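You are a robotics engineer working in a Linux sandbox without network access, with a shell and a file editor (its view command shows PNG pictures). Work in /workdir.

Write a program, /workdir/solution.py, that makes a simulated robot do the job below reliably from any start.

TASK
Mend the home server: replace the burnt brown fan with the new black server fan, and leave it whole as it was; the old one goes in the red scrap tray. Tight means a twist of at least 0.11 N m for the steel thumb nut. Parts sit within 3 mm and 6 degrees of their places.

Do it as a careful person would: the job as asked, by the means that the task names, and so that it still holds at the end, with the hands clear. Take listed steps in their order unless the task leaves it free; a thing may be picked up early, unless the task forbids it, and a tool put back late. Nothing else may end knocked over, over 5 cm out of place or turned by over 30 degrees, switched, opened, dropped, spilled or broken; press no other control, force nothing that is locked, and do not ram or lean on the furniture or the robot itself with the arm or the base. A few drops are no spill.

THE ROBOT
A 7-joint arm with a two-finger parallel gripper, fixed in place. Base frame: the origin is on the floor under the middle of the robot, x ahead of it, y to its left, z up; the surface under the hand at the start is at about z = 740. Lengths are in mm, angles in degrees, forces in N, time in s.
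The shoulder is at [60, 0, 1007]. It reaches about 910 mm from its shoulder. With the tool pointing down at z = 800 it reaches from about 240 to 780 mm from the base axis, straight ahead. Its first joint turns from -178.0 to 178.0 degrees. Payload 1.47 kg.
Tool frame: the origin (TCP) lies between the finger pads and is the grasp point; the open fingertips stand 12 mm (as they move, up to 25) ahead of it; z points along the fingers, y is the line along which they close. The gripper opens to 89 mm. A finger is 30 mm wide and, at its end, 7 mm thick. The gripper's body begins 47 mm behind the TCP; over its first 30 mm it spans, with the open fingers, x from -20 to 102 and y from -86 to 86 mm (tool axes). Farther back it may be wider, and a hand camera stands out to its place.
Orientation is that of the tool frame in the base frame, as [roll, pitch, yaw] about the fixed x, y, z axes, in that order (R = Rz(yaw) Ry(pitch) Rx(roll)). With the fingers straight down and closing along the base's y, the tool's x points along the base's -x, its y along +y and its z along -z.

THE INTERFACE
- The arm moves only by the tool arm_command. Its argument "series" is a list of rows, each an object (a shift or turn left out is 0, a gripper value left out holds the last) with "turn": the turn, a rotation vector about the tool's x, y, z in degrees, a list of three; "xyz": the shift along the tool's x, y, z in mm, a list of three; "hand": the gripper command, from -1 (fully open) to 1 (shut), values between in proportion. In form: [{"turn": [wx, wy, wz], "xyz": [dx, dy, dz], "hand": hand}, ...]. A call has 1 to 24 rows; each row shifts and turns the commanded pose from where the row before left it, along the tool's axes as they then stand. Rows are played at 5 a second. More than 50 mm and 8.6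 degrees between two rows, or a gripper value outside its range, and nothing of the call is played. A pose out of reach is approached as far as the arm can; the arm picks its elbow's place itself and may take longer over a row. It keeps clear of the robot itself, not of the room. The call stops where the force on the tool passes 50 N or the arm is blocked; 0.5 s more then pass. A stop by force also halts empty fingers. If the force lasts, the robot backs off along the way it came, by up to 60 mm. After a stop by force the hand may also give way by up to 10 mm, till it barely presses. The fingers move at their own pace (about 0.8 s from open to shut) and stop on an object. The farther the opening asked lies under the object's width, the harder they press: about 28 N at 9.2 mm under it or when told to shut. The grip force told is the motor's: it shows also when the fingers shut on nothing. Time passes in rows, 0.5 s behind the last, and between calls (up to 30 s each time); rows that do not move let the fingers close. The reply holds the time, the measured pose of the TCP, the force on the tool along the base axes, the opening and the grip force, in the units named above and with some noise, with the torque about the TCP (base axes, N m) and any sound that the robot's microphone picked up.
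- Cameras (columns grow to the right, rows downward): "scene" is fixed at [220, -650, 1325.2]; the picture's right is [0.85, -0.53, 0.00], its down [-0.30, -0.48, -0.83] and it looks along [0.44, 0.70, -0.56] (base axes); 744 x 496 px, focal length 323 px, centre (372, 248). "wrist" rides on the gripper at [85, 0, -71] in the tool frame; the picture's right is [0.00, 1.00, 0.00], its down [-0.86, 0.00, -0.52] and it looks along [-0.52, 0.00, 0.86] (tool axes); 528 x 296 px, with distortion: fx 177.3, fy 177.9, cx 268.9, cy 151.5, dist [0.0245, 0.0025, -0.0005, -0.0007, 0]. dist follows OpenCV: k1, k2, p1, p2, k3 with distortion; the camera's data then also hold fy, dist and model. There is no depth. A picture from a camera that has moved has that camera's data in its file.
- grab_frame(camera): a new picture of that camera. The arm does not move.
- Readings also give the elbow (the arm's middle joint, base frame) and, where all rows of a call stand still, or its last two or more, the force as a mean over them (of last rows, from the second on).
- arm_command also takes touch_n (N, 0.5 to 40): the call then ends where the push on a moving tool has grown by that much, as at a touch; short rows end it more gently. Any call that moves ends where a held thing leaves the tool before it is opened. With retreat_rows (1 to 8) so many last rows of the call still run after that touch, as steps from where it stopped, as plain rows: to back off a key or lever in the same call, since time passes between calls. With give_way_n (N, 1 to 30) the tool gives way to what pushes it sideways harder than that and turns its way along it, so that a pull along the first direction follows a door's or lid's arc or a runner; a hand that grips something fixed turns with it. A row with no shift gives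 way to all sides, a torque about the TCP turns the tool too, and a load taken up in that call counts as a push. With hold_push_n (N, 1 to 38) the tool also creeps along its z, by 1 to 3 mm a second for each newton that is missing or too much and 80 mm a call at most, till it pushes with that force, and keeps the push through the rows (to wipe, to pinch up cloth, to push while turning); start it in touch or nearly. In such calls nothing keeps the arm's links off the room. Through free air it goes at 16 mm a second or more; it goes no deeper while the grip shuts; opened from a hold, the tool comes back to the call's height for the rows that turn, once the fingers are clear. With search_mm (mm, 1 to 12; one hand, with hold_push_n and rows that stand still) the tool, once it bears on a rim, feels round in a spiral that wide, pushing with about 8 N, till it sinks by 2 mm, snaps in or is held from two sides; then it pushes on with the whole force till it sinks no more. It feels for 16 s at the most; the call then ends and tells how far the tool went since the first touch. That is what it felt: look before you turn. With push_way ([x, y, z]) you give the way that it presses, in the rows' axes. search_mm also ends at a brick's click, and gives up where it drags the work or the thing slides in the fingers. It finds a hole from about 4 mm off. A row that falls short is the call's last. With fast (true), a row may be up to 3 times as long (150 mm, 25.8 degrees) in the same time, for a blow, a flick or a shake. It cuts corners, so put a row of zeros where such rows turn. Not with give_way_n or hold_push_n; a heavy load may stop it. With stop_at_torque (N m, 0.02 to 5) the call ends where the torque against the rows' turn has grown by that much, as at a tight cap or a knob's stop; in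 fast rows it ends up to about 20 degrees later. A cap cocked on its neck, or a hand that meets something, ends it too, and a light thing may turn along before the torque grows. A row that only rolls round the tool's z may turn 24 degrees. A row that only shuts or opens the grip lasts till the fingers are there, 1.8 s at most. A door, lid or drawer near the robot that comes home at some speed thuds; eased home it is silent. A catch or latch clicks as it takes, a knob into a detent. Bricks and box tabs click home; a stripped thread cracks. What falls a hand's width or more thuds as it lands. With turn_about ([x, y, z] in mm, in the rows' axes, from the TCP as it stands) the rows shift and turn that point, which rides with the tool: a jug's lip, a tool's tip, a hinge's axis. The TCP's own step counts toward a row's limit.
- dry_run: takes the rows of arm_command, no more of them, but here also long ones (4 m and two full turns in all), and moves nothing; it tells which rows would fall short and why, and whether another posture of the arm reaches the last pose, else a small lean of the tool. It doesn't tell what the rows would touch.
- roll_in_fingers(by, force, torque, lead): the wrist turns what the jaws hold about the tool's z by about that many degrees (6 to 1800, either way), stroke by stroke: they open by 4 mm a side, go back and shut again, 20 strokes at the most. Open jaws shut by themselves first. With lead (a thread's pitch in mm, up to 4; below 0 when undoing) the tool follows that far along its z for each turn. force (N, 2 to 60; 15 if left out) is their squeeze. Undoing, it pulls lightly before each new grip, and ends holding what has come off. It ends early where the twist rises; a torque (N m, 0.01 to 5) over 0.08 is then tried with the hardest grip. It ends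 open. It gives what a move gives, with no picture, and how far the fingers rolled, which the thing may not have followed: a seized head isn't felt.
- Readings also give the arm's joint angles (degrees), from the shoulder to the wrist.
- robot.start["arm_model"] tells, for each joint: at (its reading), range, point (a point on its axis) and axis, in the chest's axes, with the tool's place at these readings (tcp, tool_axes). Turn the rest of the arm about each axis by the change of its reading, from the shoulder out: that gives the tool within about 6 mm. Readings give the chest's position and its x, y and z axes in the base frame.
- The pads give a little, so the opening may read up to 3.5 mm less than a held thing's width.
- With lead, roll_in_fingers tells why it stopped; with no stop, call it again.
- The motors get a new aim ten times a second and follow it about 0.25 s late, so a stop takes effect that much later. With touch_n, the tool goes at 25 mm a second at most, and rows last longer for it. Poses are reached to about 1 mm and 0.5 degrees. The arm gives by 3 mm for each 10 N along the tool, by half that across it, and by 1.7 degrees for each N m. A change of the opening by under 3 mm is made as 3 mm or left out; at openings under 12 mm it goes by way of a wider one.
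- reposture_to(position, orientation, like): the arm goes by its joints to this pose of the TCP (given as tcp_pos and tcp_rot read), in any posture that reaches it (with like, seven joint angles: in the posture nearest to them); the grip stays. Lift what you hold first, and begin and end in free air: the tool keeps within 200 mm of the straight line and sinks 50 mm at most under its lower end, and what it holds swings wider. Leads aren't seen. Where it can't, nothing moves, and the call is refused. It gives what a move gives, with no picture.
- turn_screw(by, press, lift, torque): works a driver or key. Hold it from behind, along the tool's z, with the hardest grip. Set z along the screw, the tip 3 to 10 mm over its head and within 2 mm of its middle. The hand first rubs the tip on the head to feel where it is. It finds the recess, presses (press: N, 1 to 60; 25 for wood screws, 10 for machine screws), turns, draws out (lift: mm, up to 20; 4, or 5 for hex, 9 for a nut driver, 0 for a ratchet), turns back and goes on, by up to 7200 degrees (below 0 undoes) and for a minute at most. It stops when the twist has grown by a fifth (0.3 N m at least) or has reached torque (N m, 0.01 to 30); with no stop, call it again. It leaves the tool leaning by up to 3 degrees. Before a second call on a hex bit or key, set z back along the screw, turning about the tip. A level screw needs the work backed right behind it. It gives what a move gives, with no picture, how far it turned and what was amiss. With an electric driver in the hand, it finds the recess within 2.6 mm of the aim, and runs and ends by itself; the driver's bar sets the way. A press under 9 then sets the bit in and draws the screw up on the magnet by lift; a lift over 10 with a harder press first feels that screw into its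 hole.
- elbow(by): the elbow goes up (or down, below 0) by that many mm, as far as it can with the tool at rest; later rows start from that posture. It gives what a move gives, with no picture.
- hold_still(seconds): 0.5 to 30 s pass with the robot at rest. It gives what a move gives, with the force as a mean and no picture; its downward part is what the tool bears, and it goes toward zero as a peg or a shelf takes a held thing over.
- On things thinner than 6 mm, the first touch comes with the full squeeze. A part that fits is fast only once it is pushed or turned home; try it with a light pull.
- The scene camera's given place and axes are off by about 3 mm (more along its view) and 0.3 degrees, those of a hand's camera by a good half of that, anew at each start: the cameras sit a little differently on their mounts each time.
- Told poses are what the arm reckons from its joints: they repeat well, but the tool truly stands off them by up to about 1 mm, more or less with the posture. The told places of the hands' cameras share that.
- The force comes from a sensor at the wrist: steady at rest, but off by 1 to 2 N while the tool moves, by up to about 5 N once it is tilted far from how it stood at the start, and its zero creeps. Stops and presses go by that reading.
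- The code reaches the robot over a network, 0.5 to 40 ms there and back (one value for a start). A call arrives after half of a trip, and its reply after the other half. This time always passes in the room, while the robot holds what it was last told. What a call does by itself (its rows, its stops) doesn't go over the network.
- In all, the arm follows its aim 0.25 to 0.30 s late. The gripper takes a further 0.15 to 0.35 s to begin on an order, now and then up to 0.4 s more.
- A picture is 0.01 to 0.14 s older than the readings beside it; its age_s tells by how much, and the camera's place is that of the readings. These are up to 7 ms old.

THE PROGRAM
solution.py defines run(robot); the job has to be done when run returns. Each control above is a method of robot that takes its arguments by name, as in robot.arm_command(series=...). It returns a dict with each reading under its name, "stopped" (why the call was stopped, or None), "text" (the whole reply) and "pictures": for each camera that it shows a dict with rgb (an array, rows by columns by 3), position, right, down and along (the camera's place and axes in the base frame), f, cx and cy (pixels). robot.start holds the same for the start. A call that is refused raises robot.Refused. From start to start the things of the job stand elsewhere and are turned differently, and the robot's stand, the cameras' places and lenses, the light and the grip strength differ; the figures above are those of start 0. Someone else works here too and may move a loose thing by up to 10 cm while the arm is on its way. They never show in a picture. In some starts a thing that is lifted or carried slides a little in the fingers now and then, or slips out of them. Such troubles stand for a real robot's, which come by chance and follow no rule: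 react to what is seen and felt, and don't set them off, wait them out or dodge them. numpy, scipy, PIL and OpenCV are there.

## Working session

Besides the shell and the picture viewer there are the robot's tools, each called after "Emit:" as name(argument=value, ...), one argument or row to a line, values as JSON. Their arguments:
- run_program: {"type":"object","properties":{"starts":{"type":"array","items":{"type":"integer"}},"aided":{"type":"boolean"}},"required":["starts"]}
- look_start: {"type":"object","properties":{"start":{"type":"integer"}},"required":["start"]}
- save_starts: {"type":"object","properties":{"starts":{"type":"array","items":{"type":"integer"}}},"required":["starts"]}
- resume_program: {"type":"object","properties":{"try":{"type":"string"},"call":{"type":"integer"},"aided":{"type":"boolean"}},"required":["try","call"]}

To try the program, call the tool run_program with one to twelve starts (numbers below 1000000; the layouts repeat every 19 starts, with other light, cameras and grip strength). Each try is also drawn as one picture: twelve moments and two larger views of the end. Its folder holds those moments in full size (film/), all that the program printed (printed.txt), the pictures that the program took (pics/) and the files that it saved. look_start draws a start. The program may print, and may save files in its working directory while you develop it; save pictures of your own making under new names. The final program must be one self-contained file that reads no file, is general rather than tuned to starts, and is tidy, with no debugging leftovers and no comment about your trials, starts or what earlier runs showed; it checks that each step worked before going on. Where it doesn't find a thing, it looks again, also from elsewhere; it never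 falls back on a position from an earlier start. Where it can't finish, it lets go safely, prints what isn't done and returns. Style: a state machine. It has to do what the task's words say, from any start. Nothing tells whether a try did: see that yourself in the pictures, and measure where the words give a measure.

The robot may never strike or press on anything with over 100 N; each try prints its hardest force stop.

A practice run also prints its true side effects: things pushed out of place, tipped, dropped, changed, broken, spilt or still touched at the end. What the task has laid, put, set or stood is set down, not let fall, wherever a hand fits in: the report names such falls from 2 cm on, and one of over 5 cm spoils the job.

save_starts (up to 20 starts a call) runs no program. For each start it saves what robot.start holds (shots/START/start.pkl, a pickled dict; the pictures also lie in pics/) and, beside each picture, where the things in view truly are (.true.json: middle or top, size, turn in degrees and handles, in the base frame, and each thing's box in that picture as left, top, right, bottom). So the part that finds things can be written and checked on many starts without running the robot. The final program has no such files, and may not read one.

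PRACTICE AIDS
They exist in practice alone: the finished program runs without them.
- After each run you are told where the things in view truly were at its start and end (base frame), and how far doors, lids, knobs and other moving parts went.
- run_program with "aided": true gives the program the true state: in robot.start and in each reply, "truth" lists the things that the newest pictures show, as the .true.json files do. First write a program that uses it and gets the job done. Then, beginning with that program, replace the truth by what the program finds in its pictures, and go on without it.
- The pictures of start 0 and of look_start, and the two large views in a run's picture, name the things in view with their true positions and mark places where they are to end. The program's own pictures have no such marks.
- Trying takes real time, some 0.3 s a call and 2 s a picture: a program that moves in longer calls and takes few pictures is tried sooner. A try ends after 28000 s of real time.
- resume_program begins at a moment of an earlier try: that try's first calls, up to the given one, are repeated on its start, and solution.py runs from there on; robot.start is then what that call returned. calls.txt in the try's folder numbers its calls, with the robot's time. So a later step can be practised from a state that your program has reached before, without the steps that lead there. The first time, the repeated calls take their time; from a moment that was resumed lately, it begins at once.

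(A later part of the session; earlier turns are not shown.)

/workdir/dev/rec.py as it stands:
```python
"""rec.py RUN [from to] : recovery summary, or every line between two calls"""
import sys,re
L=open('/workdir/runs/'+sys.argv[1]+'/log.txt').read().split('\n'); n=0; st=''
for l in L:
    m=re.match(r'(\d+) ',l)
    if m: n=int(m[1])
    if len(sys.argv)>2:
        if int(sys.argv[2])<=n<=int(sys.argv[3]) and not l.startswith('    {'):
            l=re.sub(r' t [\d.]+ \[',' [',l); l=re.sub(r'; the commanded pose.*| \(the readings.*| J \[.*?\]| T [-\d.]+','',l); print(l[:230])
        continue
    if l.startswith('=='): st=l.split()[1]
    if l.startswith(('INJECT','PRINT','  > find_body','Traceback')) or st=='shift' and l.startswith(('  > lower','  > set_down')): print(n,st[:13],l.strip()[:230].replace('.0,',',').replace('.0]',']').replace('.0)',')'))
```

Emit:
run_program(
  starts=[104,105,106,107,108,109,110,111,112,113,114,115],
  aided=true,
)

```text
start 104: the program ran to its end; ended at 840 s after 487 calls; force stops 0; side effects: none; picture: runs/019_start104/film.png
truly, at the start (base frame, mm): open home server middle [497.0, 390.0, 770.0], turned -41.0 degrees; black server fan middle [445.0, 408.0, 765.0], turned -41.0 degrees; black server fan middle [623.0, 180.0, 760.0], turned 41.0 degrees; black server fan middle [523.0, 340.0, 765.0], turned -41.0 degrees; blue fan bar middle [484.0, 374.0, 793.0], turned -41.0 degrees; steel thumb nut middle [416.0, 433.0, 794.0], turned -41.0 degrees; steel thumb nut middle [552.0, 316.0, 794.0], turned -41.0 degrees; burnt brown fan middle [484.0, 374.0, 765.0], turned -41.0 degrees; red scrap tray top [307.0, 601.0, 744.0], turned -47.0 degrees
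truly, at the end (base frame, mm): open home server middle [497.0, 389.0, 770.0], turned -41.0 degrees; black server fan middle [444.0, 408.0, 765.0], turned -41.0 degrees; black server fan middle [483.0, 374.0, 765.0], turned -41.0 degrees; black server fan middle [523.0, 340.0, 765.0], turned -41.0 degrees; blue fan bar middle [483.0, 374.0, 793.0], turned -41.0 degrees; steel thumb nut middle [415.0, 433.0, 794.0], turned 43.0 degrees; steel thumb nut middle [551.0, 315.0, 794.0], turned -27.0 degrees; burnt brown fan middle [307.0, 601.0, 764.0], turned -47.0 degrees; red scrap tray top [307.0, 601.0, 744.0], turned -47.0 degrees; server leaflet middle [648.0, 564.0, 883.0], turned -48.0 degrees; red scrap tray middle [307.0, 601.0, 754.0], turned -47.0 degrees
[119] park: the left nut slipped
[265] pull_fan: the burnt fan slipped
[487] Done: the new fan is in, the bar is clamped, and the burnt fan is in the tray.
calls 487 t 839.7

start 105: the program ran to its end; ended at 1081 s after 614 calls; force stops 0; side effects: none; picture: runs/019_start105/film.png
truly, at the start (base frame, mm): open home server middle [451.0, 376.0, 770.0], turned -50.0 degrees; black server fan middle [401.0, 403.0, 765.0], turned -50.0 degrees; black server fan middle [716.0, 298.0, 760.0], turned 108.0 degrees; black server fan middle [469.0, 323.0, 765.0], turned -50.0 degrees; blue fan bar middle [435.0, 363.0, 793.0], turned -50.0 degrees; steel thumb nut middle [377.0, 432.0, 794.0], turned -50.0 degrees; steel thumb nut middle [493.0, 294.0, 794.0], turned -50.0 degrees; burnt brown fan middle [435.0, 363.0, 765.0], turned -50.0 degrees; red scrap tray top [187.0, 570.0, 744.0], turned -35.0 degrees; red scrap tray middle [187.0, 570.0, 754.0], turned -35.0 degrees
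truly, at the end (base frame, mm): open home server middle [450.0, 376.0, 770.0], turned -50.0 degrees; black server fan middle [400.0, 402.0, 765.0], turned -50.0 degrees; black server fan middle [435.0, 363.0, 765.0], turned -50.0 degrees; black server fan middle [468.0, 323.0, 765.0], turned -50.0 degrees; blue fan bar middle [434.0, 362.0, 793.0], turned -50.0 degrees; steel thumb nut middle [376.0, 431.0, 794.0], turned -44.0 degrees; steel thumb nut middle [493.0, 294.0, 794.0], turned -18.0 degrees; burnt brown fan middle [185.0, 572.0, 764.0], turned -35.0 degrees; red scrap tray top [184.0, 572.0, 744.0], turned -34.0 degrees; server leaflet middle [555.0, 591.0, 883.0], turned -35.0 degrees
[186] lift_bar: the bar slipped
[330] fetch: the left nut slipped
[508] fit_nut: the right nut slipped
[614] Done: the new fan is in, the bar is clamped, and the burnt fan is in the tray.
calls 614 t 1080.6

start 106: the program ran to its end; ended at 751 s after 447 calls; force stops 0; side effects: none; picture: runs/019_start106/film.png
truly, at the start (base frame, mm): open home server middle [388.0, 459.0, 770.0], turned -50.0 degrees; black server fan middle [339.0, 486.0, 765.0], turned -50.0 degrees; black server fan middle [696.0, 314.0, 760.0], turned -70.0 degrees; black server fan middle [405.0, 406.0, 765.0], turned -50.0 degrees; blue fan bar middle [372.0, 446.0, 793.0], turned -50.0 degrees; steel thumb nut middle [314.0, 515.0, 794.0], turned -50.0 degrees; steel thumb nut middle [429.0, 377.0, 794.0], turned -50.0 degrees; burnt brown fan middle [372.0, 446.0, 765.0], turned -50.0 degrees; red scrap tray top [174.0, 603.0, 744.0], turned -32.0 degrees
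truly, at the end (base frame, mm): open home server middle [388.0, 459.0, 770.0], turned -50.0 degrees; black server fan middle [338.0, 486.0, 765.0], turned -51.0 degrees; black server fan middle [372.0, 446.0, 765.0], turned -51.0 degrees; black server fan middle [405.0, 406.0, 765.0], turned -50.0 degrees; blue fan bar middle [371.0, 446.0, 793.0], turned -51.0 degrees; steel thumb nut middle [314.0, 515.0, 794.0], turned -115.0 degrees; steel thumb nut middle [429.0, 377.0, 794.0], turned -47.0 degrees; burnt brown fan middle [173.0, 605.0, 764.0], turned -31.0 degrees; red scrap tray top [174.0, 603.0, 744.0], turned -32.0 degrees; server leaflet middle [556.0, 639.0, 883.0], turned -31.0 degrees; red scrap tray middle [174.0, 603.0, 754.0], turned -32.0 degrees
[187] park: the bar slipped
[447] Done: the new fan is in, the bar is clamped, and the burnt fan is in the tray.
calls 447 t 751.3

start 107: the program ran to its end; ended at 854 s after 499 calls; force stops 0; side effects: none; picture: runs/019_start107/film.png
truly, at the start (base frame, mm): open home server middle [431.0, 410.0, 770.0], turned -23.0 degrees; black server fan middle [375.0, 411.0, 765.0], turned -23.0 degrees; black server fan middle [652.0, 356.0, 760.0], turned -36.0 degrees; black server fan middle [472.0, 371.0, 765.0], turned -23.0 degrees; blue fan bar middle [423.0, 391.0, 793.0], turned -23.0 degrees; steel thumb nut middle [340.0, 426.0, 794.0], turned -23.0 degrees; steel thumb nut middle [507.0, 357.0, 794.0], turned -23.0 degrees; burnt brown fan middle [423.0, 391.0, 765.0], turned -23.0 degrees; red scrap tray top [264.0, 584.0, 744.0], turned -38.0 degrees; red scrap tray middle [264.0, 584.0, 754.0], turned -38.0 degrees
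truly, at the end (base frame, mm): open home server middle [431.0, 410.0, 770.0], turned -23.0 degrees; black server fan middle [375.0, 411.0, 765.0], turned -23.0 degrees; black server fan middle [423.0, 391.0, 765.0], turned -23.0 degrees; black server fan middle [472.0, 371.0, 765.0], turned -23.0 degrees; blue fan bar middle [423.0, 391.0, 793.0], turned -23.0 degrees; steel thumb nut middle [340.0, 426.0, 794.0], turned -59.0 degrees; steel thumb nut middle [506.0, 357.0, 794.0], turned -143.0 degrees; burnt brown fan middle [264.0, 584.0, 764.0], turned -129.0 degrees; red scrap tray top [264.0, 584.0, 744.0], turned -38.0 degrees; server leaflet middle [635.0, 572.0, 883.0], turned -39.0 degrees; red scrap tray middle [264.0, 584.0, 754.0], turned -38.0 degrees
[194] park: the bar slipped
[235] pull_fan: the burnt fan slipped
[283] fetch: the new fan slipped
[316] fetch: the bar slipped
[499] Done: the new fan is in, the bar is clamped, and the burnt fan is in the tray.
calls 499 t 853.7

start 108: the program ran to its end; ended at 1095 s after 606 calls; force stops 0; side effects: none; picture: runs/019_start108/film.png
truly, at the start (base frame, mm): open home server middle [574.0, 154.0, 770.0], turned -41.0 degrees; black server fan middle [521.0, 172.0, 765.0], turned -41.0 degrees; black server fan middle [682.0, -8.0, 760.0], turned 85.0 degrees; black server fan middle [600.0, 104.0, 765.0], turned -41.0 degrees; blue fan bar middle [560.0, 138.0, 793.0], turned -41.0 degrees; steel thumb nut middle [493.0, 197.0, 794.0], turned -41.0 degrees; steel thumb nut middle [628.0, 79.0, 794.0], turned -41.0 degrees; burnt brown fan middle [560.0, 138.0, 765.0], turned -41.0 degrees; red scrap tray top [403.0, 417.0, 744.0], turned -52.0 degrees; red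 scrap tray middle [403.0, 417.0, 754.0], turned -52.0 degrees
truly, at the end (base frame, mm): open home server middle [573.0, 153.0, 770.0], turned -41.0 degrees; black server fan middle [520.0, 172.0, 765.0], turned -41.0 degrees; black server fan middle [560.0, 138.0, 765.0], turned -42.0 degrees; black server fan middle [599.0, 103.0, 765.0], turned -42.0 degrees; blue fan bar middle [560.0, 137.0, 793.0], turned -41.0 degrees; steel thumb nut middle [492.0, 197.0, 794.0], turned 27.0 degrees; steel thumb nut middle [627.0, 79.0, 794.0], turned 7.0 degrees; burnt brown fan middle [402.0, 418.0, 764.0], turned -52.0 degrees; red scrap tray top [402.0, 417.0, 744.0], turned -52.0 degrees; server leaflet middle [757.0, 311.0, 883.0], turned -49.0 degrees
[112] park: the left nut slipped
[173] shift: the fingers did not close on the left nut
[339] fit_fan: the new fan slipped
[391] fetch: the bar slipped
[606] Done: the new fan is in, the bar is clamped, and the burnt fan is in the tray.
calls 606 t 1094.5

start 109: the program ran to its end; ended at 987 s after 572 calls; force stops 0; side effects: none; picture: runs/019_start109/film.png
truly, at the start (base frame, mm): open home server middle [454.0, 355.0, 770.0], turned -55.0 degrees; black server fan middle [408.0, 386.0, 765.0], turned -55.0 degrees; black server fan middle [596.0, 161.0, 760.0], turned 87.0 degrees; black server fan middle [468.0, 301.0, 765.0], turned -55.0 degrees; blue fan bar middle [438.0, 343.0, 793.0], turned -55.0 degrees; steel thumb nut middle [386.0, 417.0, 794.0], turned -55.0 degrees; steel thumb nut middle [490.0, 270.0, 794.0], turned -55.0 degrees; burnt brown fan middle [438.0, 343.0, 765.0], turned -55.0 degrees; red scrap tray top [242.0, 576.0, 744.0], turned -41.0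 degrees
truly, at the end (base frame, mm): open home server middle [454.0, 355.0, 770.0], turned -55.0 degrees; black server fan middle [407.0, 385.0, 765.0], turned -55.0 degrees; black server fan middle [437.0, 343.0, 765.0], turned -54.0 degrees; black server fan middle [467.0, 300.0, 765.0], turned -55.0 degrees; blue fan bar middle [436.0, 343.0, 793.0], turned -55.0 degrees; steel thumb nut middle [385.0, 417.0, 794.0], turned -95.0 degrees; steel thumb nut middle [489.0, 269.0, 794.0], turned -44.0 degrees; burnt brown fan middle [218.0, 596.0, 758.0], turned -135.0 degrees; red scrap tray top [230.0, 584.0, 744.0], turned -45.0 degrees; server leaflet middle [511.0, 625.0, 883.0], turned -43.0 degrees
[110] park: the left nut slipped
[227] scrap_fan: the burnt fan slipped
[302] fetch: the bar slipped
[343] fetch: the left nut slipped
[485] fetch: the right nut slipped
[572] Done: the new fan is in, the bar is clamped, and the burnt fan is in the tray.
calls 572 t 987.4

start 110: the program ran to its end; ended at 1055 s after 590 calls; force stops 0; side effects: none; picture: runs/019_start110/film.png
truly, at the start (base frame, mm): open home server middle [616.0, 340.0, 770.0], turned -61.0 degrees; black server fan middle [573.0, 376.0, 765.0], turned -61.0 degrees; black server fan middle [798.0, 228.0, 760.0], turned 36.0 degrees; black server fan middle [623.0, 285.0, 765.0], turned -61.0 degrees; blue fan bar middle [598.0, 330.0, 793.0], turned -61.0 degrees; steel thumb nut middle [555.0, 409.0, 794.0], turned -61.0 degrees; steel thumb nut middle [641.0, 251.0, 794.0], turned -61.0 degrees; burnt brown fan middle [598.0, 330.0, 765.0], turned -61.0 degrees; red scrap tray top [416.0, 548.0, 744.0], turned -45.0 degrees
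truly, at the end (base frame, mm): open home server middle [616.0, 340.0, 770.0], turned -61.0 degrees; black server fan middle [573.0, 376.0, 765.0], turned -62.0 degrees; black server fan middle [598.0, 330.0, 765.0], turned -63.0 degrees; black server fan middle [622.0, 284.0, 765.0], turned -61.0 degrees; blue fan bar middle [598.0, 330.0, 793.0], turned -62.0 degrees; steel thumb nut middle [555.0, 409.0, 794.0], turned -100.0 degrees; steel thumb nut middle [641.0, 251.0, 794.0], turned -52.0 degrees; burnt brown fan middle [416.0, 548.0, 764.0], turned -45.0 degrees; red scrap tray top [416.0, 548.0, 744.0], turned -45.0 degrees; server leaflet middle [759.0, 525.0, 883.0], turned -45.0 degrees; red scrap tray middle [416.0, 548.0, 754.0], turned -45.0 degrees
[184] lift_bar: the bar slipped
[250] shift: the fingers did not close on the new fan
[280] fetch: row 1 steps farther than a row can; nothing moved
[287] fit_fan: the new fan did not go in
[293] fit_fan: the new fan did not go in
[380] fetch: the left nut slipped
[423] shift: the left nut slipped
[590] Done: the new fan is in, the bar is clamped, and the burnt fan is in the tray.
calls 590 t 1054.8

start 111: the program ran to its end; ended at 846 s after 485 calls; force stops 0; side effects: none; picture: runs/019_start111/film.png
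truly, at the start (base frame, mm): open home server middle [435.0, 357.0, 770.0], turned -46.0 degrees; black server fan middle [384.0, 380.0, 765.0], turned -46.0 degrees; black server fan middle [637.0, 229.0, 760.0], turned -92.0 degrees; black server fan middle [457.0, 306.0, 765.0], turned -46.0 degrees; blue fan bar middle [420.0, 343.0, 793.0], turned -46.0 degrees; steel thumb nut middle [357.0, 407.0, 794.0], turned -46.0 degrees; steel thumb nut middle [483.0, 278.0, 794.0], turned -46.0 degrees; burnt brown fan middle [420.0, 343.0, 765.0], turned -46.0 degrees; red scrap tray top [247.0, 533.0, 744.0], turned -41.0 degrees; server leaflet middle [588.0, 533.0, 883.0], turned -45.0 degrees
truly, at the end (base frame, mm): open home server middle [434.0, 357.0, 770.0], turned -46.0 degrees; black server fan middle [383.0, 379.0, 765.0], turned -46.0 degrees; black server fan middle [419.0, 342.0, 765.0], turned -46.0 degrees; black server fan middle [455.0, 304.0, 765.0], turned -46.0 degrees; blue fan bar middle [418.0, 343.0, 793.0], turned -46.0 degrees; steel thumb nut middle [356.0, 407.0, 794.0], turned -96.0 degrees; steel thumb nut middle [482.0, 278.0, 794.0], turned 111.0 degrees; burnt brown fan middle [247.0, 533.0, 764.0], turned -41.0 degrees; red scrap tray top [247.0, 533.0, 744.0], turned -41.0 degrees; server leaflet middle [588.0, 533.0, 883.0], turned -45.0 degrees; red scrap tray middle [247.0, 533.0, 754.0], turned -41.0 degrees
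[231] fit_fan: the new fan slipped
[248] shift: the new fan slipped
[401] fit_nut: the right nut slipped
[485] Done: the new fan is in, the bar is clamped, and the burnt fan is in the tray.
calls 485 t 846.5

start 112: the program ran to its end; ended at 986 s after 557 calls; force stops 0; side effects: none; picture: runs/019_start112/film.png
truly, at the start (base frame, mm): open home server middle [382.0, 367.0, 770.0], turned -46.0 degrees; black server fan middle [332.0, 390.0, 765.0], turned -46.0 degrees; black server fan middle [609.0, 331.0, 760.0], turned -60.0 degrees; black server fan middle [404.0, 315.0, 765.0], turned -46.0 degrees; blue fan bar middle [368.0, 352.0, 793.0], turned -46.0 degrees; steel thumb nut middle [305.0, 417.0, 794.0], turned -46.0 degrees; steel thumb nut middle [430.0, 288.0, 794.0], turned -46.0 degrees; burnt brown fan middle [368.0, 353.0, 765.0], turned -46.0 degrees; red scrap tray top [179.0, 521.0, 744.0], turned -32.0 degrees; server leaflet middle [608.0, 513.0, 883.0], turned -28.0 degrees
truly, at the end (base frame, mm): open home server middle [381.0, 365.0, 770.0], turned -47.0 degrees; black server fan middle [331.0, 388.0, 765.0], turned -47.0 degrees; black server fan middle [367.0, 351.0, 765.0], turned -47.0 degrees; black server fan middle [402.0, 313.0, 765.0], turned -47.0 degrees; blue fan bar middle [366.0, 351.0, 793.0], turned -47.0 degrees; steel thumb nut middle [305.0, 416.0, 794.0], turned -100.0 degrees; steel thumb nut middle [428.0, 285.0, 794.0], turned -132.0 degrees; burnt brown fan middle [178.0, 523.0, 764.0], turned -32.0 degrees; red scrap tray top [179.0, 521.0, 744.0], turned -32.0 degrees; server leaflet middle [608.0, 513.0, 883.0], turned -28.0 degrees; red scrap tray middle [179.0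, 521.0, 754.0], turned -32.0 degrees
[174] park: the right nut slipped
[269] fit_fan: the new fan slipped
[354] fit_bar: the bar slipped
[557] Done: the new fan is in, the bar is clamped, and the burnt fan is in the tray.
calls 557 t 986.2

start 113: the program ran to its end; ended at 707 s after 425 calls; force stops 0; side effects: none; picture: runs/019_start113/film.png
truly, at the start (base frame, mm): open home server middle [468.0, 292.0, 770.0], turned -60.0 degrees; black server fan middle [425.0, 326.0, 765.0], turned -60.0 degrees; black server fan middle [588.0, 138.0, 760.0], turned -138.0 degrees; black server fan middle [477.0, 236.0, 765.0], turned -60.0 degrees; blue fan bar middle [451.0, 281.0, 793.0], turned -60.0 degrees; steel thumb nut middle [406.0, 359.0, 794.0], turned -60.0 degrees; steel thumb nut middle [496.0, 203.0, 794.0], turned -60.0 degrees; burnt brown fan middle [451.0, 281.0, 765.0], turned -60.0 degrees; red scrap tray top [222.0, 548.0, 744.0], turned -43.0 degrees; server leaflet middle [586.0, 530.0, 883.0], turned -43.0 degrees; red scrap tray middle [222.0, 548.0, 754.0], turned -43.0 degrees
truly, at the end (base frame, mm): open home server middle [468.0, 291.0, 770.0], turned -60.0 degrees; black server fan middle [424.0, 326.0, 765.0], turned -60.0 degrees; black server fan middle [451.0, 281.0, 765.0], turned -60.0 degrees; black server fan middle [476.0, 236.0, 765.0], turned -60.0 degrees; blue fan bar middle [450.0, 281.0, 793.0], turned -60.0 degrees; steel thumb nut middle [405.0, 359.0, 794.0], turned -109.0 degrees; steel thumb nut middle [495.0, 203.0, 794.0], turned -134.0 degrees; burnt brown fan middle [222.0, 548.0, 764.0], turned -42.0 degrees; red scrap tray top [222.0, 548.0, 744.0], turned -43.0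 degrees; server leaflet middle [586.0, 530.0, 883.0], turned -43.0 degrees
[340] fetch: the right nut slipped
[425] Done: the new fan is in, the bar is clamped, and the burnt fan is in the tray.
calls 425 t 707.4

start 114: the program ran to its end; ended at 801 s after 467 calls; force stops 0; side effects: none; picture: runs/019_start114/film.png
truly, at the start (base frame, mm): open home server middle [478.0, 477.0, 770.0], turned -50.0 degrees; black server fan middle [429.0, 504.0, 765.0], turned -50.0 degrees; black server fan middle [672.0, 375.0, 760.0], turned -120.0 degrees; black server fan middle [495.0, 424.0, 765.0], turned -50.0 degrees; blue fan bar middle [462.0, 464.0, 793.0], turned -50.0 degrees; steel thumb nut middle [404.0, 533.0, 794.0], turned -50.0 degrees; steel thumb nut middle [520.0, 395.0, 794.0], turned -50.0 degrees; burnt brown fan middle [462.0, 464.0, 765.0], turned -50.0 degrees; red scrap tray top [240.0, 676.0, 744.0], turned -34.0 degrees
truly, at the end (base frame, mm): open home server middle [478.0, 477.0, 770.0], turned -50.0 degrees; black server fan middle [428.0, 503.0, 765.0], turned -50.0 degrees; black server fan middle [462.0, 464.0, 765.0], turned -50.0 degrees; black server fan middle [495.0, 424.0, 765.0], turned -50.0 degrees; blue fan bar middle [462.0, 463.0, 793.0], turned -50.0 degrees; steel thumb nut middle [404.0, 533.0, 794.0], turned -96.0 degrees; steel thumb nut middle [520.0, 395.0, 794.0], turned -44.0 degrees; burnt brown fan middle [239.0, 677.0, 764.0], turned -35.0 degrees; red scrap tray top [240.0, 676.0, 744.0], turned -34.0 degrees; server leaflet middle [555.0, 711.0, 883.0], turned -32.0 degrees
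[250] fit_fan: the new fan slipped
[467] Done: the new fan is in, the bar is clamped, and the burnt fan is in the tray.
calls 467 t 801.4

start 115: the program ran to its end; ended at 877 s after 524 calls; force stops 0; side effects: none; picture: runs/019_start115/film.png
truly, at the start (base frame, mm): open home server middle [479.0, 385.0, 770.0], turned -48.0 degrees; black server fan middle [429.0, 410.0, 765.0], turned -48.0 degrees; black server fan middle [654.0, 124.0, 760.0], turned 28.0 degrees; black server fan middle [498.0, 333.0, 765.0], turned -48.0 degrees; blue fan bar middle [463.0, 371.0, 793.0], turned -48.0 degrees; steel thumb nut middle [403.0, 438.0, 794.0], turned -48.0 degrees; steel thumb nut middle [524.0, 304.0, 794.0], turned -48.0 degrees; burnt brown fan middle [463.0, 371.0, 765.0], turned -48.0 degrees; red scrap tray top [334.0, 572.0, 744.0], turned -54.0 degrees
truly, at the end (base frame, mm): open home server middle [478.0, 385.0, 770.0], turned -48.0 degrees; black server fan middle [428.0, 409.0, 765.0], turned -48.0 degrees; black server fan middle [463.0, 371.0, 765.0], turned -48.0 degrees; black server fan middle [498.0, 332.0, 765.0], turned -48.0 degrees; blue fan bar middle [463.0, 371.0, 793.0], turned -49.0 degrees; steel thumb nut middle [403.0, 438.0, 794.0], turned -94.0 degrees; steel thumb nut middle [523.0, 304.0, 794.0], turned -22.0 degrees; burnt brown fan middle [325.0, 565.0, 764.0], turned -143.0 degrees; red scrap tray top [334.0, 572.0, 744.0], turned -54.0 degrees; server leaflet middle [715.0, 439.0, 883.0], turned -54.0 degrees; red scrap tray middle [334.0, 572.0, 754.0], turned -54.0 degrees
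[188] park: the bar slipped
[202] shift: the fingers met something beside the bar
[217] shift: the fingers met something beside the bar
[234] shift: the fingers met something beside the bar
[280] pull_fan: the burnt fan slipped
[328] fit_fan: the new fan slipped
[343] fit_bar: the bar slipped
[524] Done: the new fan is in, the bar is clamped, and the burnt fan is in the tray.
calls 524 t 876.8
```

```bash
cd /workdir; python dev/rec.py 019_start110 243 312 | cut -c1-190
```

```text
243 PIC 
== fetch new fan call 243 t 406.5
  > grasp_for = None
244 arm_ 6  [729.2, 204.4, 860.4] [179.9, 0.0, -72.9] F [0.1, 0.4, -0.1] w 60.4 0.0 e [0.6, -0.3, 0.5] 
245 PIC 
  > find_fan = F(797.6,228.1,36.36)
  > spot = F(797.6,228.1,36.36)
  > grasp_for = None
246 arm_ 2  [726.0, 205.7, 860.1] [179.9, 0.0, -72.9] F [-0.1, 0.0, -0.4] w 60.4 0.0 e [0.1, -0.2, 0.2] 
247 PIC 
  > find_fan = F(797.3,227.8,36.36)
  > spot = F(797.3,227.8,36.36)
  > grasp_for = None
== shift new fan call 247 t 410.1
  > lower_round P(801.0,230.4,771.7,f36.4,l22,t0) 44.0
248 arm_ 19  [800.8, 230.8, 821.8] [-179.8, -21.8, 36.3] F [0.4, -0.4, -0.8] w 43.5 0.0 e [-0.2, 0.4, 0.1] 
249 arm_ 13 {'touch_n': 6} [801.0, 230.7, 771.7] [-179.8, -21.8, 36.2] F [0.1, -0.4, -0.6] w 43.5 0.0 e [-0.0, 0.2, -0.1] 
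250 arm_ 1  [801.0, 230.7, 771.9] [-179.8, -21.8, 36.2] F [0.1, -0.5, -0.7] w 0.0 17.6 e [-0.0, 0.2, 0.1] 
PRINT shift: the fingers did not close on the new fan
== recover new fan call 250 t 420.7
251 arm_ 6  [801.1, 229.8, 859.7] [-179.9, -22.1, 36.2] F [0.3, -0.4, -0.6] w 0.0 17.2 e [0.1, -0.6, -0.2] 
== search_nearby new fan call 251 t 422.5
252 arm_ 13  [711.5, 201.7, 940.2] [-180.0, 0.1, 107.1] F [0.0, 0.2, 0.2] w 88.7 0.0 e [0.2, 0.5, 0.3] 
253 PIC black server fan [873, 223, 760] y34.0 t0 ; black server fan [623, 284, 765] y-61.0 t0
  > find_fan = None
  > spot = None
  > find_fan = F(872.6,223.6,34.16)
  > spot = F(872.6,223.6,34.16)
== fetch new fan call 253 t 425.7
  > grasp_for = None
254 arm_ 4  [742.7, 187.2, 859.3] [179.8, 0.0, 105.4] F [-0.3, -0.1, -0.2] w 60.0 0.1 e [0.2, -0.6, -0.6] 
255 PIC black server fan [573, 376, 765] y-61.0 t0
  > find_fan = F(873.2,223.4,34.16)
  > spot = F(873.2,223.4,34.16)
  > grasp_for = None
256 arm_ 1  [742.6, 187.4, 859.7] [179.8, 0.0, 105.4] F [-0.1, 0.0, -0.4] w 60.0 0.0 e [-0.4, -0.2, -0.2] 
257 PIC 
  > find_fan = F(873.0,223.5,34.16)
  > spot = F(873.0,223.5,34.16)
  > grasp_for = None
== shift new fan call 257 t 431.7
  > lower_round P(867.2,219.5,771.2,f34.2,l45,t0) 44.0
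258 arm_ 20  [835.6, 211.0, 860.8] [-179.8, -35.1, 34.2] F [0.4, -0.5, -1.2] w 44.1 0.0 e [0.1, 0.1, 0.9] 
259 arm_ 6  [867.3, 219.2, 821.0] [179.9, -44.9, 34.5] F [0.7, -1.1, -1.5] w 44.1 0.0 e [0.1, -0.3, -0.2] 
260 arm_ 13 {'touch_n': 6} [867.3, 219.7, 771.2] [179.8, -44.8, 34.5] F [0.6, -0.7, -1.5] w 44.1 0.0 e [0.1, 0.2, -0.0] 
261 arm_ 1  [867.3, 219.7, 771.4] [179.9, -44.8, 34.5] F [0.3, -0.6, -1.5] w 27.9 28.1 e [0.1, 0.2, 0.2] 
262 arm_ 7 {'touch_n': 10} [867.5, 219.5, 791.1] [179.8, -44.8, 34.5] F [0.3, -0.8, -2.0] w 27.9 28.3 e [0.3, -0.0, -0.1] 
263 arm_ 5  [867.3, 219.3, 860.3] [179.8, -44.8, 34.5] F [0.5, -0.8, -2.3] w 27.9 27.8 e [0.1, -0.2, 0.4] 
264 arm_ 3  [867.2, 219.2, 859.3] [179.8, -35.0, 34.5] F [0.2, -0.7, -1.7] w 27.9 27.8 e [0.0, -0.3, -0.6] 
265 arm_ 15  [727.3, 89.8, 860.0] [179.9, -44.9, 64.2] F [1.3, -0.4, -1.8] w 27.9 28.2 e [0.4, -0.5, 0.1] 
  > set_down P(726.9,90.2,771.2,f64.2,l45,t0)
266 arm_ 3  [727.0, 89.5, 811.1] [179.8, -44.8, 64.2] F [1.2, -0.4, -2.0] w 27.9 28.0 e [0.1, -0.6, -0.1] 
267 arm_ 24 {'touch_n': 3} [727.8, 90.1, 778.0] [179.9, -44.8, 64.2] F [1.2, -0.4, -1.2] w 27.9 27.7 e [0.9, -0.1, 14.8] stopped in row 20: the force on the tool changed by as much as was as
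268 arm_ 1  [727.8, 90.2, 777.9] [179.9, -44.8, 64.2] F [1.4, -0.5, -1.5] w 38.0 0.1 e [0.9, 0.0, -0.1] 
269 arm_ 12  [726.7, 90.3, 859.5] [180.0, 0.0, 64.1] F [-0.2, -0.1, -0.5] w 38.0 0.1 e [-0.2, 0.2, -0.4] 
== search_nearby new fan call 269 t 462.0
270 arm_ 6  [726.9, 89.8, 939.5] [179.8, 0.0, 97.7] F [0.1, 0.1, -0.1] w 88.7 0.1 e [0.0, -0.4, -0.4] 
271 PIC black server fan [731, 96, 760] y64.0 t0
  > find_fan = F(730.0,96.6,64.09)
  > spot = F(730.0,96.6,64.09)
== fetch new fan call 271 t 463.8
  > grasp_for = P(730.0,96.6,784.9,f64.1,l0,t0)
272 arm_ 7  [730.2, 97.0, 829.0] [-179.9, 0.0, 64.1] F [-0.1, 0.1, 0.0] w 59.7 0.0 e [0.2, 0.4, -0.9] 
273 PIC 
  > find_fan = F(729.8,96.3,64.09)
  > spot = F(729.8,96.3,64.09)
  > grasp_for = P(729.8,96.3,784.9,f64.1,l0,t0)
  > lower_round P(729.8,96.3,784.9,f64.1,l0,t0) 44
274 arm_ 2  [729.4, 96.0, 806.3] [-179.8, 0.0, 64.1] F [-0.1, 0.0, -0.3] w 43.5 0.0 e [-0.3, -0.3, -0.6] 
275 arm_ 6 {'touch_n': 6} [729.8, 95.8, 784.5] [-179.9, 0.0, 64.1] F [0.0, -0.1, -0.4] w 43.5 0.0 e [0.1, -0.5, -0.4] 
276 arm_ 1  [729.8, 95.8, 784.6] [-179.9, 0.0, 64.1] F [-0.1, -0.2, 0.0] w 27.9 27.8 e [0.1, -0.5, -0.3] 
277 PIC black server fan [730, 96, 760] y64.0 t0 ; black server fan [623, 284, 765] y-61.0 t0
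  > find_fan = F(729.0,96.2,64.12)
  > offset_in_hand = 0.05
278 arm_ 3  [729.3, 95.9, 839.9] [-179.8, 0.0, 64.1] F [-0.4, -0.1, -0.8] w 27.9 27.5 e [-0.4, -0.4, -1.3] 
279 arm_ 7  [730.2, 95.5, 841.4] [-178.4, -5.8, 64.0] F [0.1, -0.2, -0.2] w 0.0 20.1 e [0.5, -0.8, 0.2] stopped in row 2: the held thing left the tool
INJECT new fan [730.  96. 841.] tilt 25
PRINT fetch: row 1 steps farther than a row can; nothing moved
== recover new fan call 280 t 473.7
281 arm_ 3  [731.3, 101.5, 859.2] [-178.4, -5.7, 64.0] F [0.2, -0.1, -0.2] w 0.0 19.8 e [1.5, 5.2, -0.7] 
282 arm_ 4  [729.9, 95.4, 859.9] [-172.8, -24.2, 62.5] F [0.8, 0.2, -0.9] w 0.0 19.5 e [0.2, -0.9, 0.0] 
== fit_fan new fan call 282 t 476.4
283 arm_ 20  [598.3, 330.8, 859.8] [-179.9, 0.1, -61.6] F [0.0, 0.0, -0.3] w 0.0 19.9 e [0.2, 0.1, -0.1] 
284 PIC black server fan [573, 376, 765] y-61.0 t0 ; black server fan [750, 92, 754] y58.0 t90
  > like = (F(598.0,330.5,-61.48),0.94)
  > find_fan = None
  > offset_in_hand = None
285 arm_ 4  [597.9, 330.8, 828.8] [-179.9, 0.1, -61.5] F [-0.1, 0.1, -0.4] w 0.0 20.1 e [-0.1, 0.3, -0.1] 
286 arm_ 24 {'touch_n': 5} [598.5, 330.8, 793.5] [-179.9, 0.1, -61.5] F [-0.1, 0.0, 0.1] w 0.0 19.8 e [0.5, 0.3, 0.2] 
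287 arm_ 7 {'touch_n': 5} [597.6, 330.9, 782.9] [-179.9, 0.1, -61.5] F [-0.1, -0.1, -0.1] w 0.0 20.0 e [-0.4, 0.4, 0.0] 
PRINT fit_fan: the new fan did not go in
== recover new fan call 287 t 489.9
288 arm_ 5  [598.4, 330.9, 860.5] [-179.8, 0.1, -61.5] F [-0.1, 0.0, -0.4] w 0.0 20.1 e [0.4, 0.4, 0.6] 
== fit_fan new fan call 288 t 491.5
289 arm_ 1  [598.4, 330.9, 860.2] [-179.9, 0.1, -61.5] F [0.0, 0.0, -0.4] w 0.0 20.0 e [0.4, 0.4, 0.3] 
290 PIC 
  > like = (F(598.0,330.5,-61.44),0.94)
  > find_fan = None
  > offset_in_hand = None
291 arm_ 4  [598.0, 330.3, 828.7] [-179.9, 0.1, -61.5] F [0.0, 0.0, -0.3] w 0.0 20.1 e [-0.0, -0.2, -0.2] 
292 arm_ 24 {'touch_n': 5} [598.4, 330.8, 793.0] [-179.9, 0.1, -61.5] F [-0.2, -0.1, -0.1] w 0.0 19.9 e [0.4, 0.3, -0.3] 
293 arm_ 7 {'touch_n': 5} [597.9, 330.6, 782.5] [-179.9, 0.1, -61.5] F [-0.1, 0.0, -0.3] w 0.0 20.6 e [-0.1, 0.1, -0.4] 
PRINT fit_fan: the new fan did not go in
== recover new fan call 293 t 501.1
294 arm_ 5  [598.3, 331.1, 860.2] [-179.8, 0.1, -61.5] F [0.0, -0.2, -0.4] w 0.0 20.0 e [0.3, 0.6, 0.3] 
== park new fan call 294 t 502.7
295 arm_ 7  [672.8, 135.1, 859.5] [-179.9, 0.1, -61.5] F [0.0, -0.1, -0.3] w 0.0 20.4 e [-0.1, -0.1, -0.4] 
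296 PIC 
  > clear_parking = P(672.9,135.2,766.9,f-61.5,l0,t0)
  > set_down P(672.9,135.2,784.9,f-61.5,l0,t0)
297 arm_ 3  [672.6, 135.6, 814.9] [-179.9, 0.1, -61.5] F [-0.2, -0.3, -0.4] w 0.0 20.0 e [-0.3, 0.4, -0.0] 
298 arm_ 24 {'touch_n': 3} [673.1, 135.4, 767.5] [-179.9, 0.1, -61.5] F [-0.1, 0.0, -0.6] w 0.0 19.4 e [0.3, 0.1, -0.9] 
299 arm_ 7 {'touch_n': 3} [673.2, 135.4, 764.3] [-179.9, 0.1, -61.5] F [-0.2, -0.3, -0.1] w 0.0 19.7 e [0.3, 0.2, 9.4] stopped in row 5: the force on the tool changed by as much as was asked
300 arm_ 1  [673.6, 135.8, 765.1] [-179.8, 0.0, -61.5] F [1.1, 0.6, 1.4] w 15.6 0.1 e [0.7, 0.6, 0.8] 
301 arm_ 6  [672.8, 135.5, 859.9] [-179.9, 0.0, -61.5] F [-0.1, 0.0, -0.2] w 16.0 0.0 e [-0.1, 0.2, 0.0] 
== fetch new fan call 301 t 515.9
  > grasp_for = P(672.9,135.2,784.9,f-61.5,l0,t0)
302 arm_ 2  [673.0, 135.3, 829.9] [-179.9, 0.1, -61.5] F [0.1, -0.4, -0.4] w 60.4 0.1 e [0.1, 0.1, 0.0] 
303 PIC 
  > find_fan = None
  > spot = None
  > find_fan = None
  > spot = None
== search_nearby new fan call 303 t 517.4
304 arm_ 3  [673.1, 134.9, 860.0] [-179.8, 0.1, -61.5] F [-0.2, -0.4, -0.5] w 60.4 0.1 e [0.2, -0.3, 0.1] 
305 arm_ 4  [672.9, 135.3, 939.7] [-179.9, 0.1, -77.4] F [-0.1, -0.1, -0.5] w 88.7 0.1 e [0.0, 0.1, -0.2] 
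306 PIC 
  > find_fan = None
  > spot = None
  > find_fan = None
  > spot = None
307 arm_ 4  [620.8, 93.2, 860.1] [-179.8, 0.1, -77.4] F [0.1, -0.1, -0.4] w 88.7 0.1 e [0.1, 0.2, 0.2] 
308 PIC 
309 arm_ 5  [737.7, 118.5, 859.6] [180.0, 0.1, -77.4] F [0.4, 0.2, -0.6] w 88.7 0.1 e [-0.2, -0.3, -0.3] 
310 PIC 
311 arm_ 23  [724.9, 177.5, 859.7] [179.7, 0.0, 102.3] F [-0.1, -0.2, 0.0] w 88.7 0.2 e [-0.1, 0.1, -0.2] 
312 PIC 
```

```bash
cd /workdir; for s in 115 108 109; do echo == $s; python dev/rec.py 019_start$s | cut -c1-210; done
```

```text
== 115
186 park INJECT bar [464. 326. 860.] tilt 23
188 park PRINT park: the bar slipped
200 search_server > find_body = B(456.5,317.2,767.2 tilt9 x[0.67, -0.73, 0.11] z[0.01, 0.16, 0.99]) [0.5805115891554111] true [([455, 318, 766], -47, 7)]
200 shift > lower_round P(457.4,315.3,788.3,f-47.6,l0,t0) 30.4
202 shift PRINT shift: the fingers met something beside the bar
215 search_server > find_body = B(455.6,318.1,766.4 tilt10 x[-0.67, 0.73, -0.1] z[0.04, 0.17, 0.98]) [0.5945466674814625] true [([455, 318, 766], -47, 7)]
215 shift > lower_round P(463,309.3,792.1,f-47.5,l-22,t0) 30.8
217 shift PRINT shift: the fingers met something beside the bar
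231 search_server > find_body = B(455,318.8,766.8 tilt10 x[0.67, -0.73, 0.1] z[0.03, 0.17, 0.99]) [0.5856658502571723] true [([455, 318, 766], -47, 7)]
231 shift > lower_round P(462.4,310,792.1,f132.7,l22,t0) 30.7
234 shift PRINT shift: the fingers met something beside the bar
248 search_server > find_body = B(455.5,318.1,767.0 tilt10 x[-0.68, 0.73, -0.11] z[0.02, 0.17, 0.99]) [0.582992656254205] true [([455, 318, 766], -47, 7)]
248 shift > lower_round P(457,321.4,788.4,f52.9,l-22,t0) 79.9
254 shift > set_down P(637.6,32.3,774.7,f67.9,l0,t0)
266 search_nearby > find_body = B(640.3,37.2,748.4 tilt1 x[0.83, -0.56, 0] z[0.01, 0.01, 1]) [0.6881507907090226] true [([641, 37, 748], -34, 0)]
278 pull_fan INJECT burnt fan [464. 371. 860.] tilt 28
280 pull_fan PRINT pull_fan: the burnt fan slipped
292 search_server > find_body = B(465.4,371.7,773.6 tilt89 x[-0.6, -0.51, 0.62] z[0.66, -0.75, 0.02]) [0.6334272233202307] true [([464, 371, 773], 41, 58)]
292 shift > lower_round P(465.4,371.7,809.9,f41,l0,t0) 56.7
326 fit_fan INJECT new fan [464. 371. 860.] tilt 0
328 fit_fan PRINT fit_fan: the new fan slipped
341 fit_bar INJECT bar [630.  57. 860.] tilt 0
343 fit_bar PRINT fit_bar: the bar slipped
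351 search_nearby > find_body = B(628.4,55.8,748.6 tilt1 x[0.84, -0.54, 0] z[0.01, 0.02, 1]) [0.6522101673868556] true [([628, 56, 748], -33, 0)]
524 inspect PRINT Done: the new fan is in, the bar is clamped, and the burnt fan is in the tray.
== 108
110 park INJECT left nut [437. 285. 839.] tilt 27
112 park PRINT park: the left nut slipped
121 search_nearby > find_body = B(470.7,330.8,745.0 tilt168 x[-0.24, 0.96, 0.13] z[0.14, 0.17, -0.98]) [0.9974988864455672] true []
121 search_nearby > find_body nut_at_rest = B(469.7,329.8,746.6 tilt180 x[-1, 0, -0] z[0, 0, -1])
130 search_nearby > find_body = B(470.4,330.1,744.6 tilt176 x[0.47, -0.88, -0.01] z[0.06, 0.05, -1]) [0.9994358241823864] true []
130 search_nearby > find_body nut_at_rest = B(469.9,329.6,746.6 tilt180 x[-1, 0, -0] z[0, 0, -1])
130 shift > lower_round P(469.9,341,771.9,f450,l-22,t0) 36.0
137 shift > set_down P(464.3,311.7,764.5,f315,l64,t0)
150 search_nearby > find_body = B(480.9,294.7,750.6 tilt172 x[0.41, 0.91, -0.1] z[0.05, -0.13, -0.99]) [0.9023925247632713] true [([480, 297, 749], 44, 90), ([628, 79, 794], -41, 0)]
150 search_nearby > find_body nut_at_rest = B(479.4,296.2,750.1 tilt90 x[0, -0, -1] z[0.64, -0.77, 0])
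150 shift > lower_round P(485.8,288.5,768.1,f310,l0,t0) 35.9
157 shift > set_down P(446.3,293.7,765.1,f310,l64,t0)
170 search_nearby > find_body = B(419.1,304.7,745.2 tilt173 x[0.78, -0.61, -0.12] z[-0.12, 0.04, -0.99]) [0.9993331568349084] true [([420, 305, 746], 5, 180), ([628, 79, 794], -41, 0)]
170 search_nearby > find_body nut_at_rest = B(419.6,304.7,746.6 tilt180 x[-1, 0, -0] z[0, 0, -1])
170 shift > lower_round P(419.6,316.1,771.9,f450,l-22,t0) 36.0
173 shift PRINT shift: the fingers did not close on the left nut
183 search_nearby > find_body = B(420.9,303.1,744.9 tilt179 x[0.61, -0.8, 0] z[0.01, 0, -1]) [0.9999102198836729] true []
183 search_nearby > find_body nut_at_rest = B(420.9,303.1,746.6 tilt180 x[-1, 0, -0] z[0, 0, -1])
183 shift > lower_round P(431.7,299.2,771.9,f340,l-22,t0) 36.0
189 shift > set_down P(437.3,293.7,764.5,f295,l64,t0)
201 search_nearby > find_body = B(447.8,271.6,750.5 tilt172 x[0.98, -0.2, 0.08] z[0.05, -0.13, -0.99]) [0.888070348428456] true [([447, 274, 749], 25, 90), ([628, 79, 794], -41, 0)]
201 search_nearby > find_body nut_at_rest = B(446.8,273.1,750.1 tilt90 x[0, -0, -1] z[0.17, -0.98, 0])
201 shift > lower_round P(448.6,263.2,768.1,f280,l0,t0) 35.9
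208 shift > set_down P(437.3,293.7,765.1,f295,l64,t0)
221 search_nearby > find_body = B(441.1,284.6,744.9 tilt3 x[0.9, -0.43, 0.04] z[-0.02, 0.05, 1]) [0.9998505957519491] true [([441, 286, 746], 92, 0), ([628, 79, 794], -41, 0)]
221 search_nearby > find_body nut_at_rest = B(441.1,285.1,746.6 tilt0 x[1, 0, 0] z[0, 0, 1])
337 fit_fan INJECT new fan [598.  92. 860.] tilt 0
339 fit_fan PRINT fit_fan: the new fan slipped
351 search_server > find_body = B(593.2,94.3,803.1 tilt3 x[1, -0.02, -0.05] z[0.05, -0.03, 1]) [0.4302853493189179] true [([521, 172, 765], -41, 0), ([594, 94, 805], -5, 0), ([600, 104, 765], -42, 0)]
351 shift > lower_round P(593.2,94.3,813,f-0.9,l0,t0) 44.9
357 shift > set_down P(635.3,-84.3,771.1,f-75.9,l0,t0)
389 fetch INJECT bar [357. 312. 824.] tilt 27
391 fetch PRINT fetch: the bar slipped
400 search_nearby > find_body = B(375.6,323.6,745.5 tilt100 x[-0.57, 0.82, 0.01] z[0.81, 0.57, -0.17]) [0.4730740204161368] true [([374, 325, 747], -55, 94)]
400 shift > lower_round P(387,307.2,768.1,f124.9,l0,t0) 34.2
406 shift > set_down P(356.3,311.7,769.9,f124.9,l0,t0)
418 search_nearby > find_body = B(344.1,329.2,746.3 tilt96 x[-0.57, 0.82, 0] z[0.81, 0.57, -0.11]) [0.46062311859594846] true [([344, 330, 747], -55, 94)]
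418 shift > lower_round P(355.6,337.3,764.1,f35.1,l0,t0) 76.0
424 shift > set_down P(455.3,572.7,770.3,f95.1,l64,t0)
436 search_nearby > find_body = B(454.1,575.2,745.5 tilt8 x[-1, -0.09, -0] z[0.01, -0.14, 0.99]) [0.6764481650436782] true [([455, 576, 748], 5, 0)]
606 inspect PRINT Done: the new fan is in, the bar is clamped, and the burnt fan is in the tray.
== 109
110 park PRINT park: the left nut slipped
120 search_nearby > find_body = B(310.3,512.1,751.3 tilt167 x[0.68, 0.74, -0.02] z[-0.17, 0.14, -0.98]) [0.899990163387978] true [([312, 511, 749], 61, 90), ([490, 270, 794], -55, 0)]
120 search_nearby > find_body nut_at_rest = B(311.8,511.1,750.1 tilt90 x[-0, 0, -1] z[-0.87, 0.5, 0])
120 shift > lower_round P(303.2,516.1,768.1,f150,l0,t0) 35.9
127 shift > set_down P(188.7,463.5,765.1,f150,l64,t0)
139 search_nearby > find_body = B(182.4,467.1,744.3 tilt1 x[-0.29, 0.96, 0.02] z[0.01, -0.01, 1]) [0.9995716010507587] true [([183, 467, 746], -1, 0), ([490, 270, 794], -55, 0)]
139 search_nearby > find_body nut_at_rest = B(182.4,467.1,746.6 tilt0 x[1, 0, 0] z[0, 0, 1])
227 scrap_fan PRINT scrap_fan: the burnt fan slipped
238 search_nearby > find_body = B(328.8,538.5,748.9 tilt95 x[0.08, -0.09, 0.99] z[-0, -1, -0.09]) [0.6951713158486518] true [([327, 537, 754], -176, 90)]
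247 search_nearby > find_body = B(325.9,538.1,753.3 tilt80 x[-0.03, 1, 0.05] z[-0.98, -0.04, 0.17]) [0.7036100417653829] true [([327, 537, 754], -176, 90)]
247 shift > lower_round P(326.5,522.1,771.8,f92.1,l0,t0) 56.0
300 fetch INJECT bar [684. 302. 824.] tilt 0
302 fetch PRINT fetch: the bar slipped
311 search_nearby > find_body = B(685.8,305.1,746.7 tilt2 x[-0.6, 0.8, -0.01] z[-0.03, -0.01, 1]) [0.8579429451214116] true [([687, 304, 748], -53, 0)]
341 fetch INJECT left nut [183. 467. 841.] tilt 30
343 fetch PRINT fetch: the left nut slipped
352 search_nearby > find_body = B(243.1,446.6,744.3 tilt166 x[-0.68, 0.7, -0.21] z[0.23, -0.07, -0.97]) [0.9993213934944578] true [([241, 447, 746], 177, 180), ([612, 238, 746], -12, 0)]
352 search_nearby > find_body nut_at_rest = B(241.1,447.6,746.6 tilt180 x[-1, 0, -0] z[0, 0, -1])
360 search_nearby > find_body = B(241.2,447,744.2 tilt180 x[-0.34, 0.94, -0] z[-0, -0, -1]) [0.9997948969107974] true [([241, 447, 746], 177, 180), ([612, 238, 746], -12, 0)]
360 search_nearby > find_body nut_at_rest = B(241.2,447,746.6 tilt180 x[-1, 0, -0] z[0, 0, -1])
360 shift > lower_round P(225.5,444.2,767.5,f370,l64,t0) 36.0
368 shift > set_down P(224.7,436.5,768.9,f355,l-22,t0)
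380 search_nearby > find_body = B(203.5,440,747.5 tilt8 x[-0.03, 1, 0.04] z[0.13, -0.04, 0.99]) [0.8782671099051914] true [([205, 439, 749], 85, 90), ([612, 238, 746], -12, 0)]
380 search_nearby > find_body nut_at_rest = B(205,439.5,750.1 tilt90 x[-0, 0, -1] z[-1, 0, 0])
380 shift > lower_round P(195,439.5,768.1,f180,l0,t0) 35.9
386 shift > set_down P(206.7,445.5,765.1,f180,l64,t0)
398 search_nearby > find_body = B(197.8,446.1,744.1 tilt1 x[-0.78, 0.63, 0.02] z[0.02, -0.01, 1]) [0.9995282816309893] true [([198, 446, 746], 19, 0), ([612, 238, 746], -12, 0)]
398 search_nearby > find_body nut_at_rest = B(197.8,446.1,746.6 tilt0 x[1, 0, 0] z[0, 0, 1])
483 fetch INJECT right nut [612. 238. 860.] tilt 0
485 fetch PRINT fetch: the right nut slipped
494 search_nearby > find_body = B(613.3,238.5,744.5 tilt0 x[0.54, 0.84, 0] z[-0.01, 0, 1]) [0.9996752480337843] true [([385, 417, 794], -96, 0), ([613, 239, 746], -14, 0)]
494 search_nearby > find_body nut_at_rest = B(613.3,238.5,746.6 tilt0 x[1, 0, 0] z[0, 0, 1])
572 inspect PRINT Done: the new fan is in, the bar is clamped, and the burnt fan is in the tray.
```

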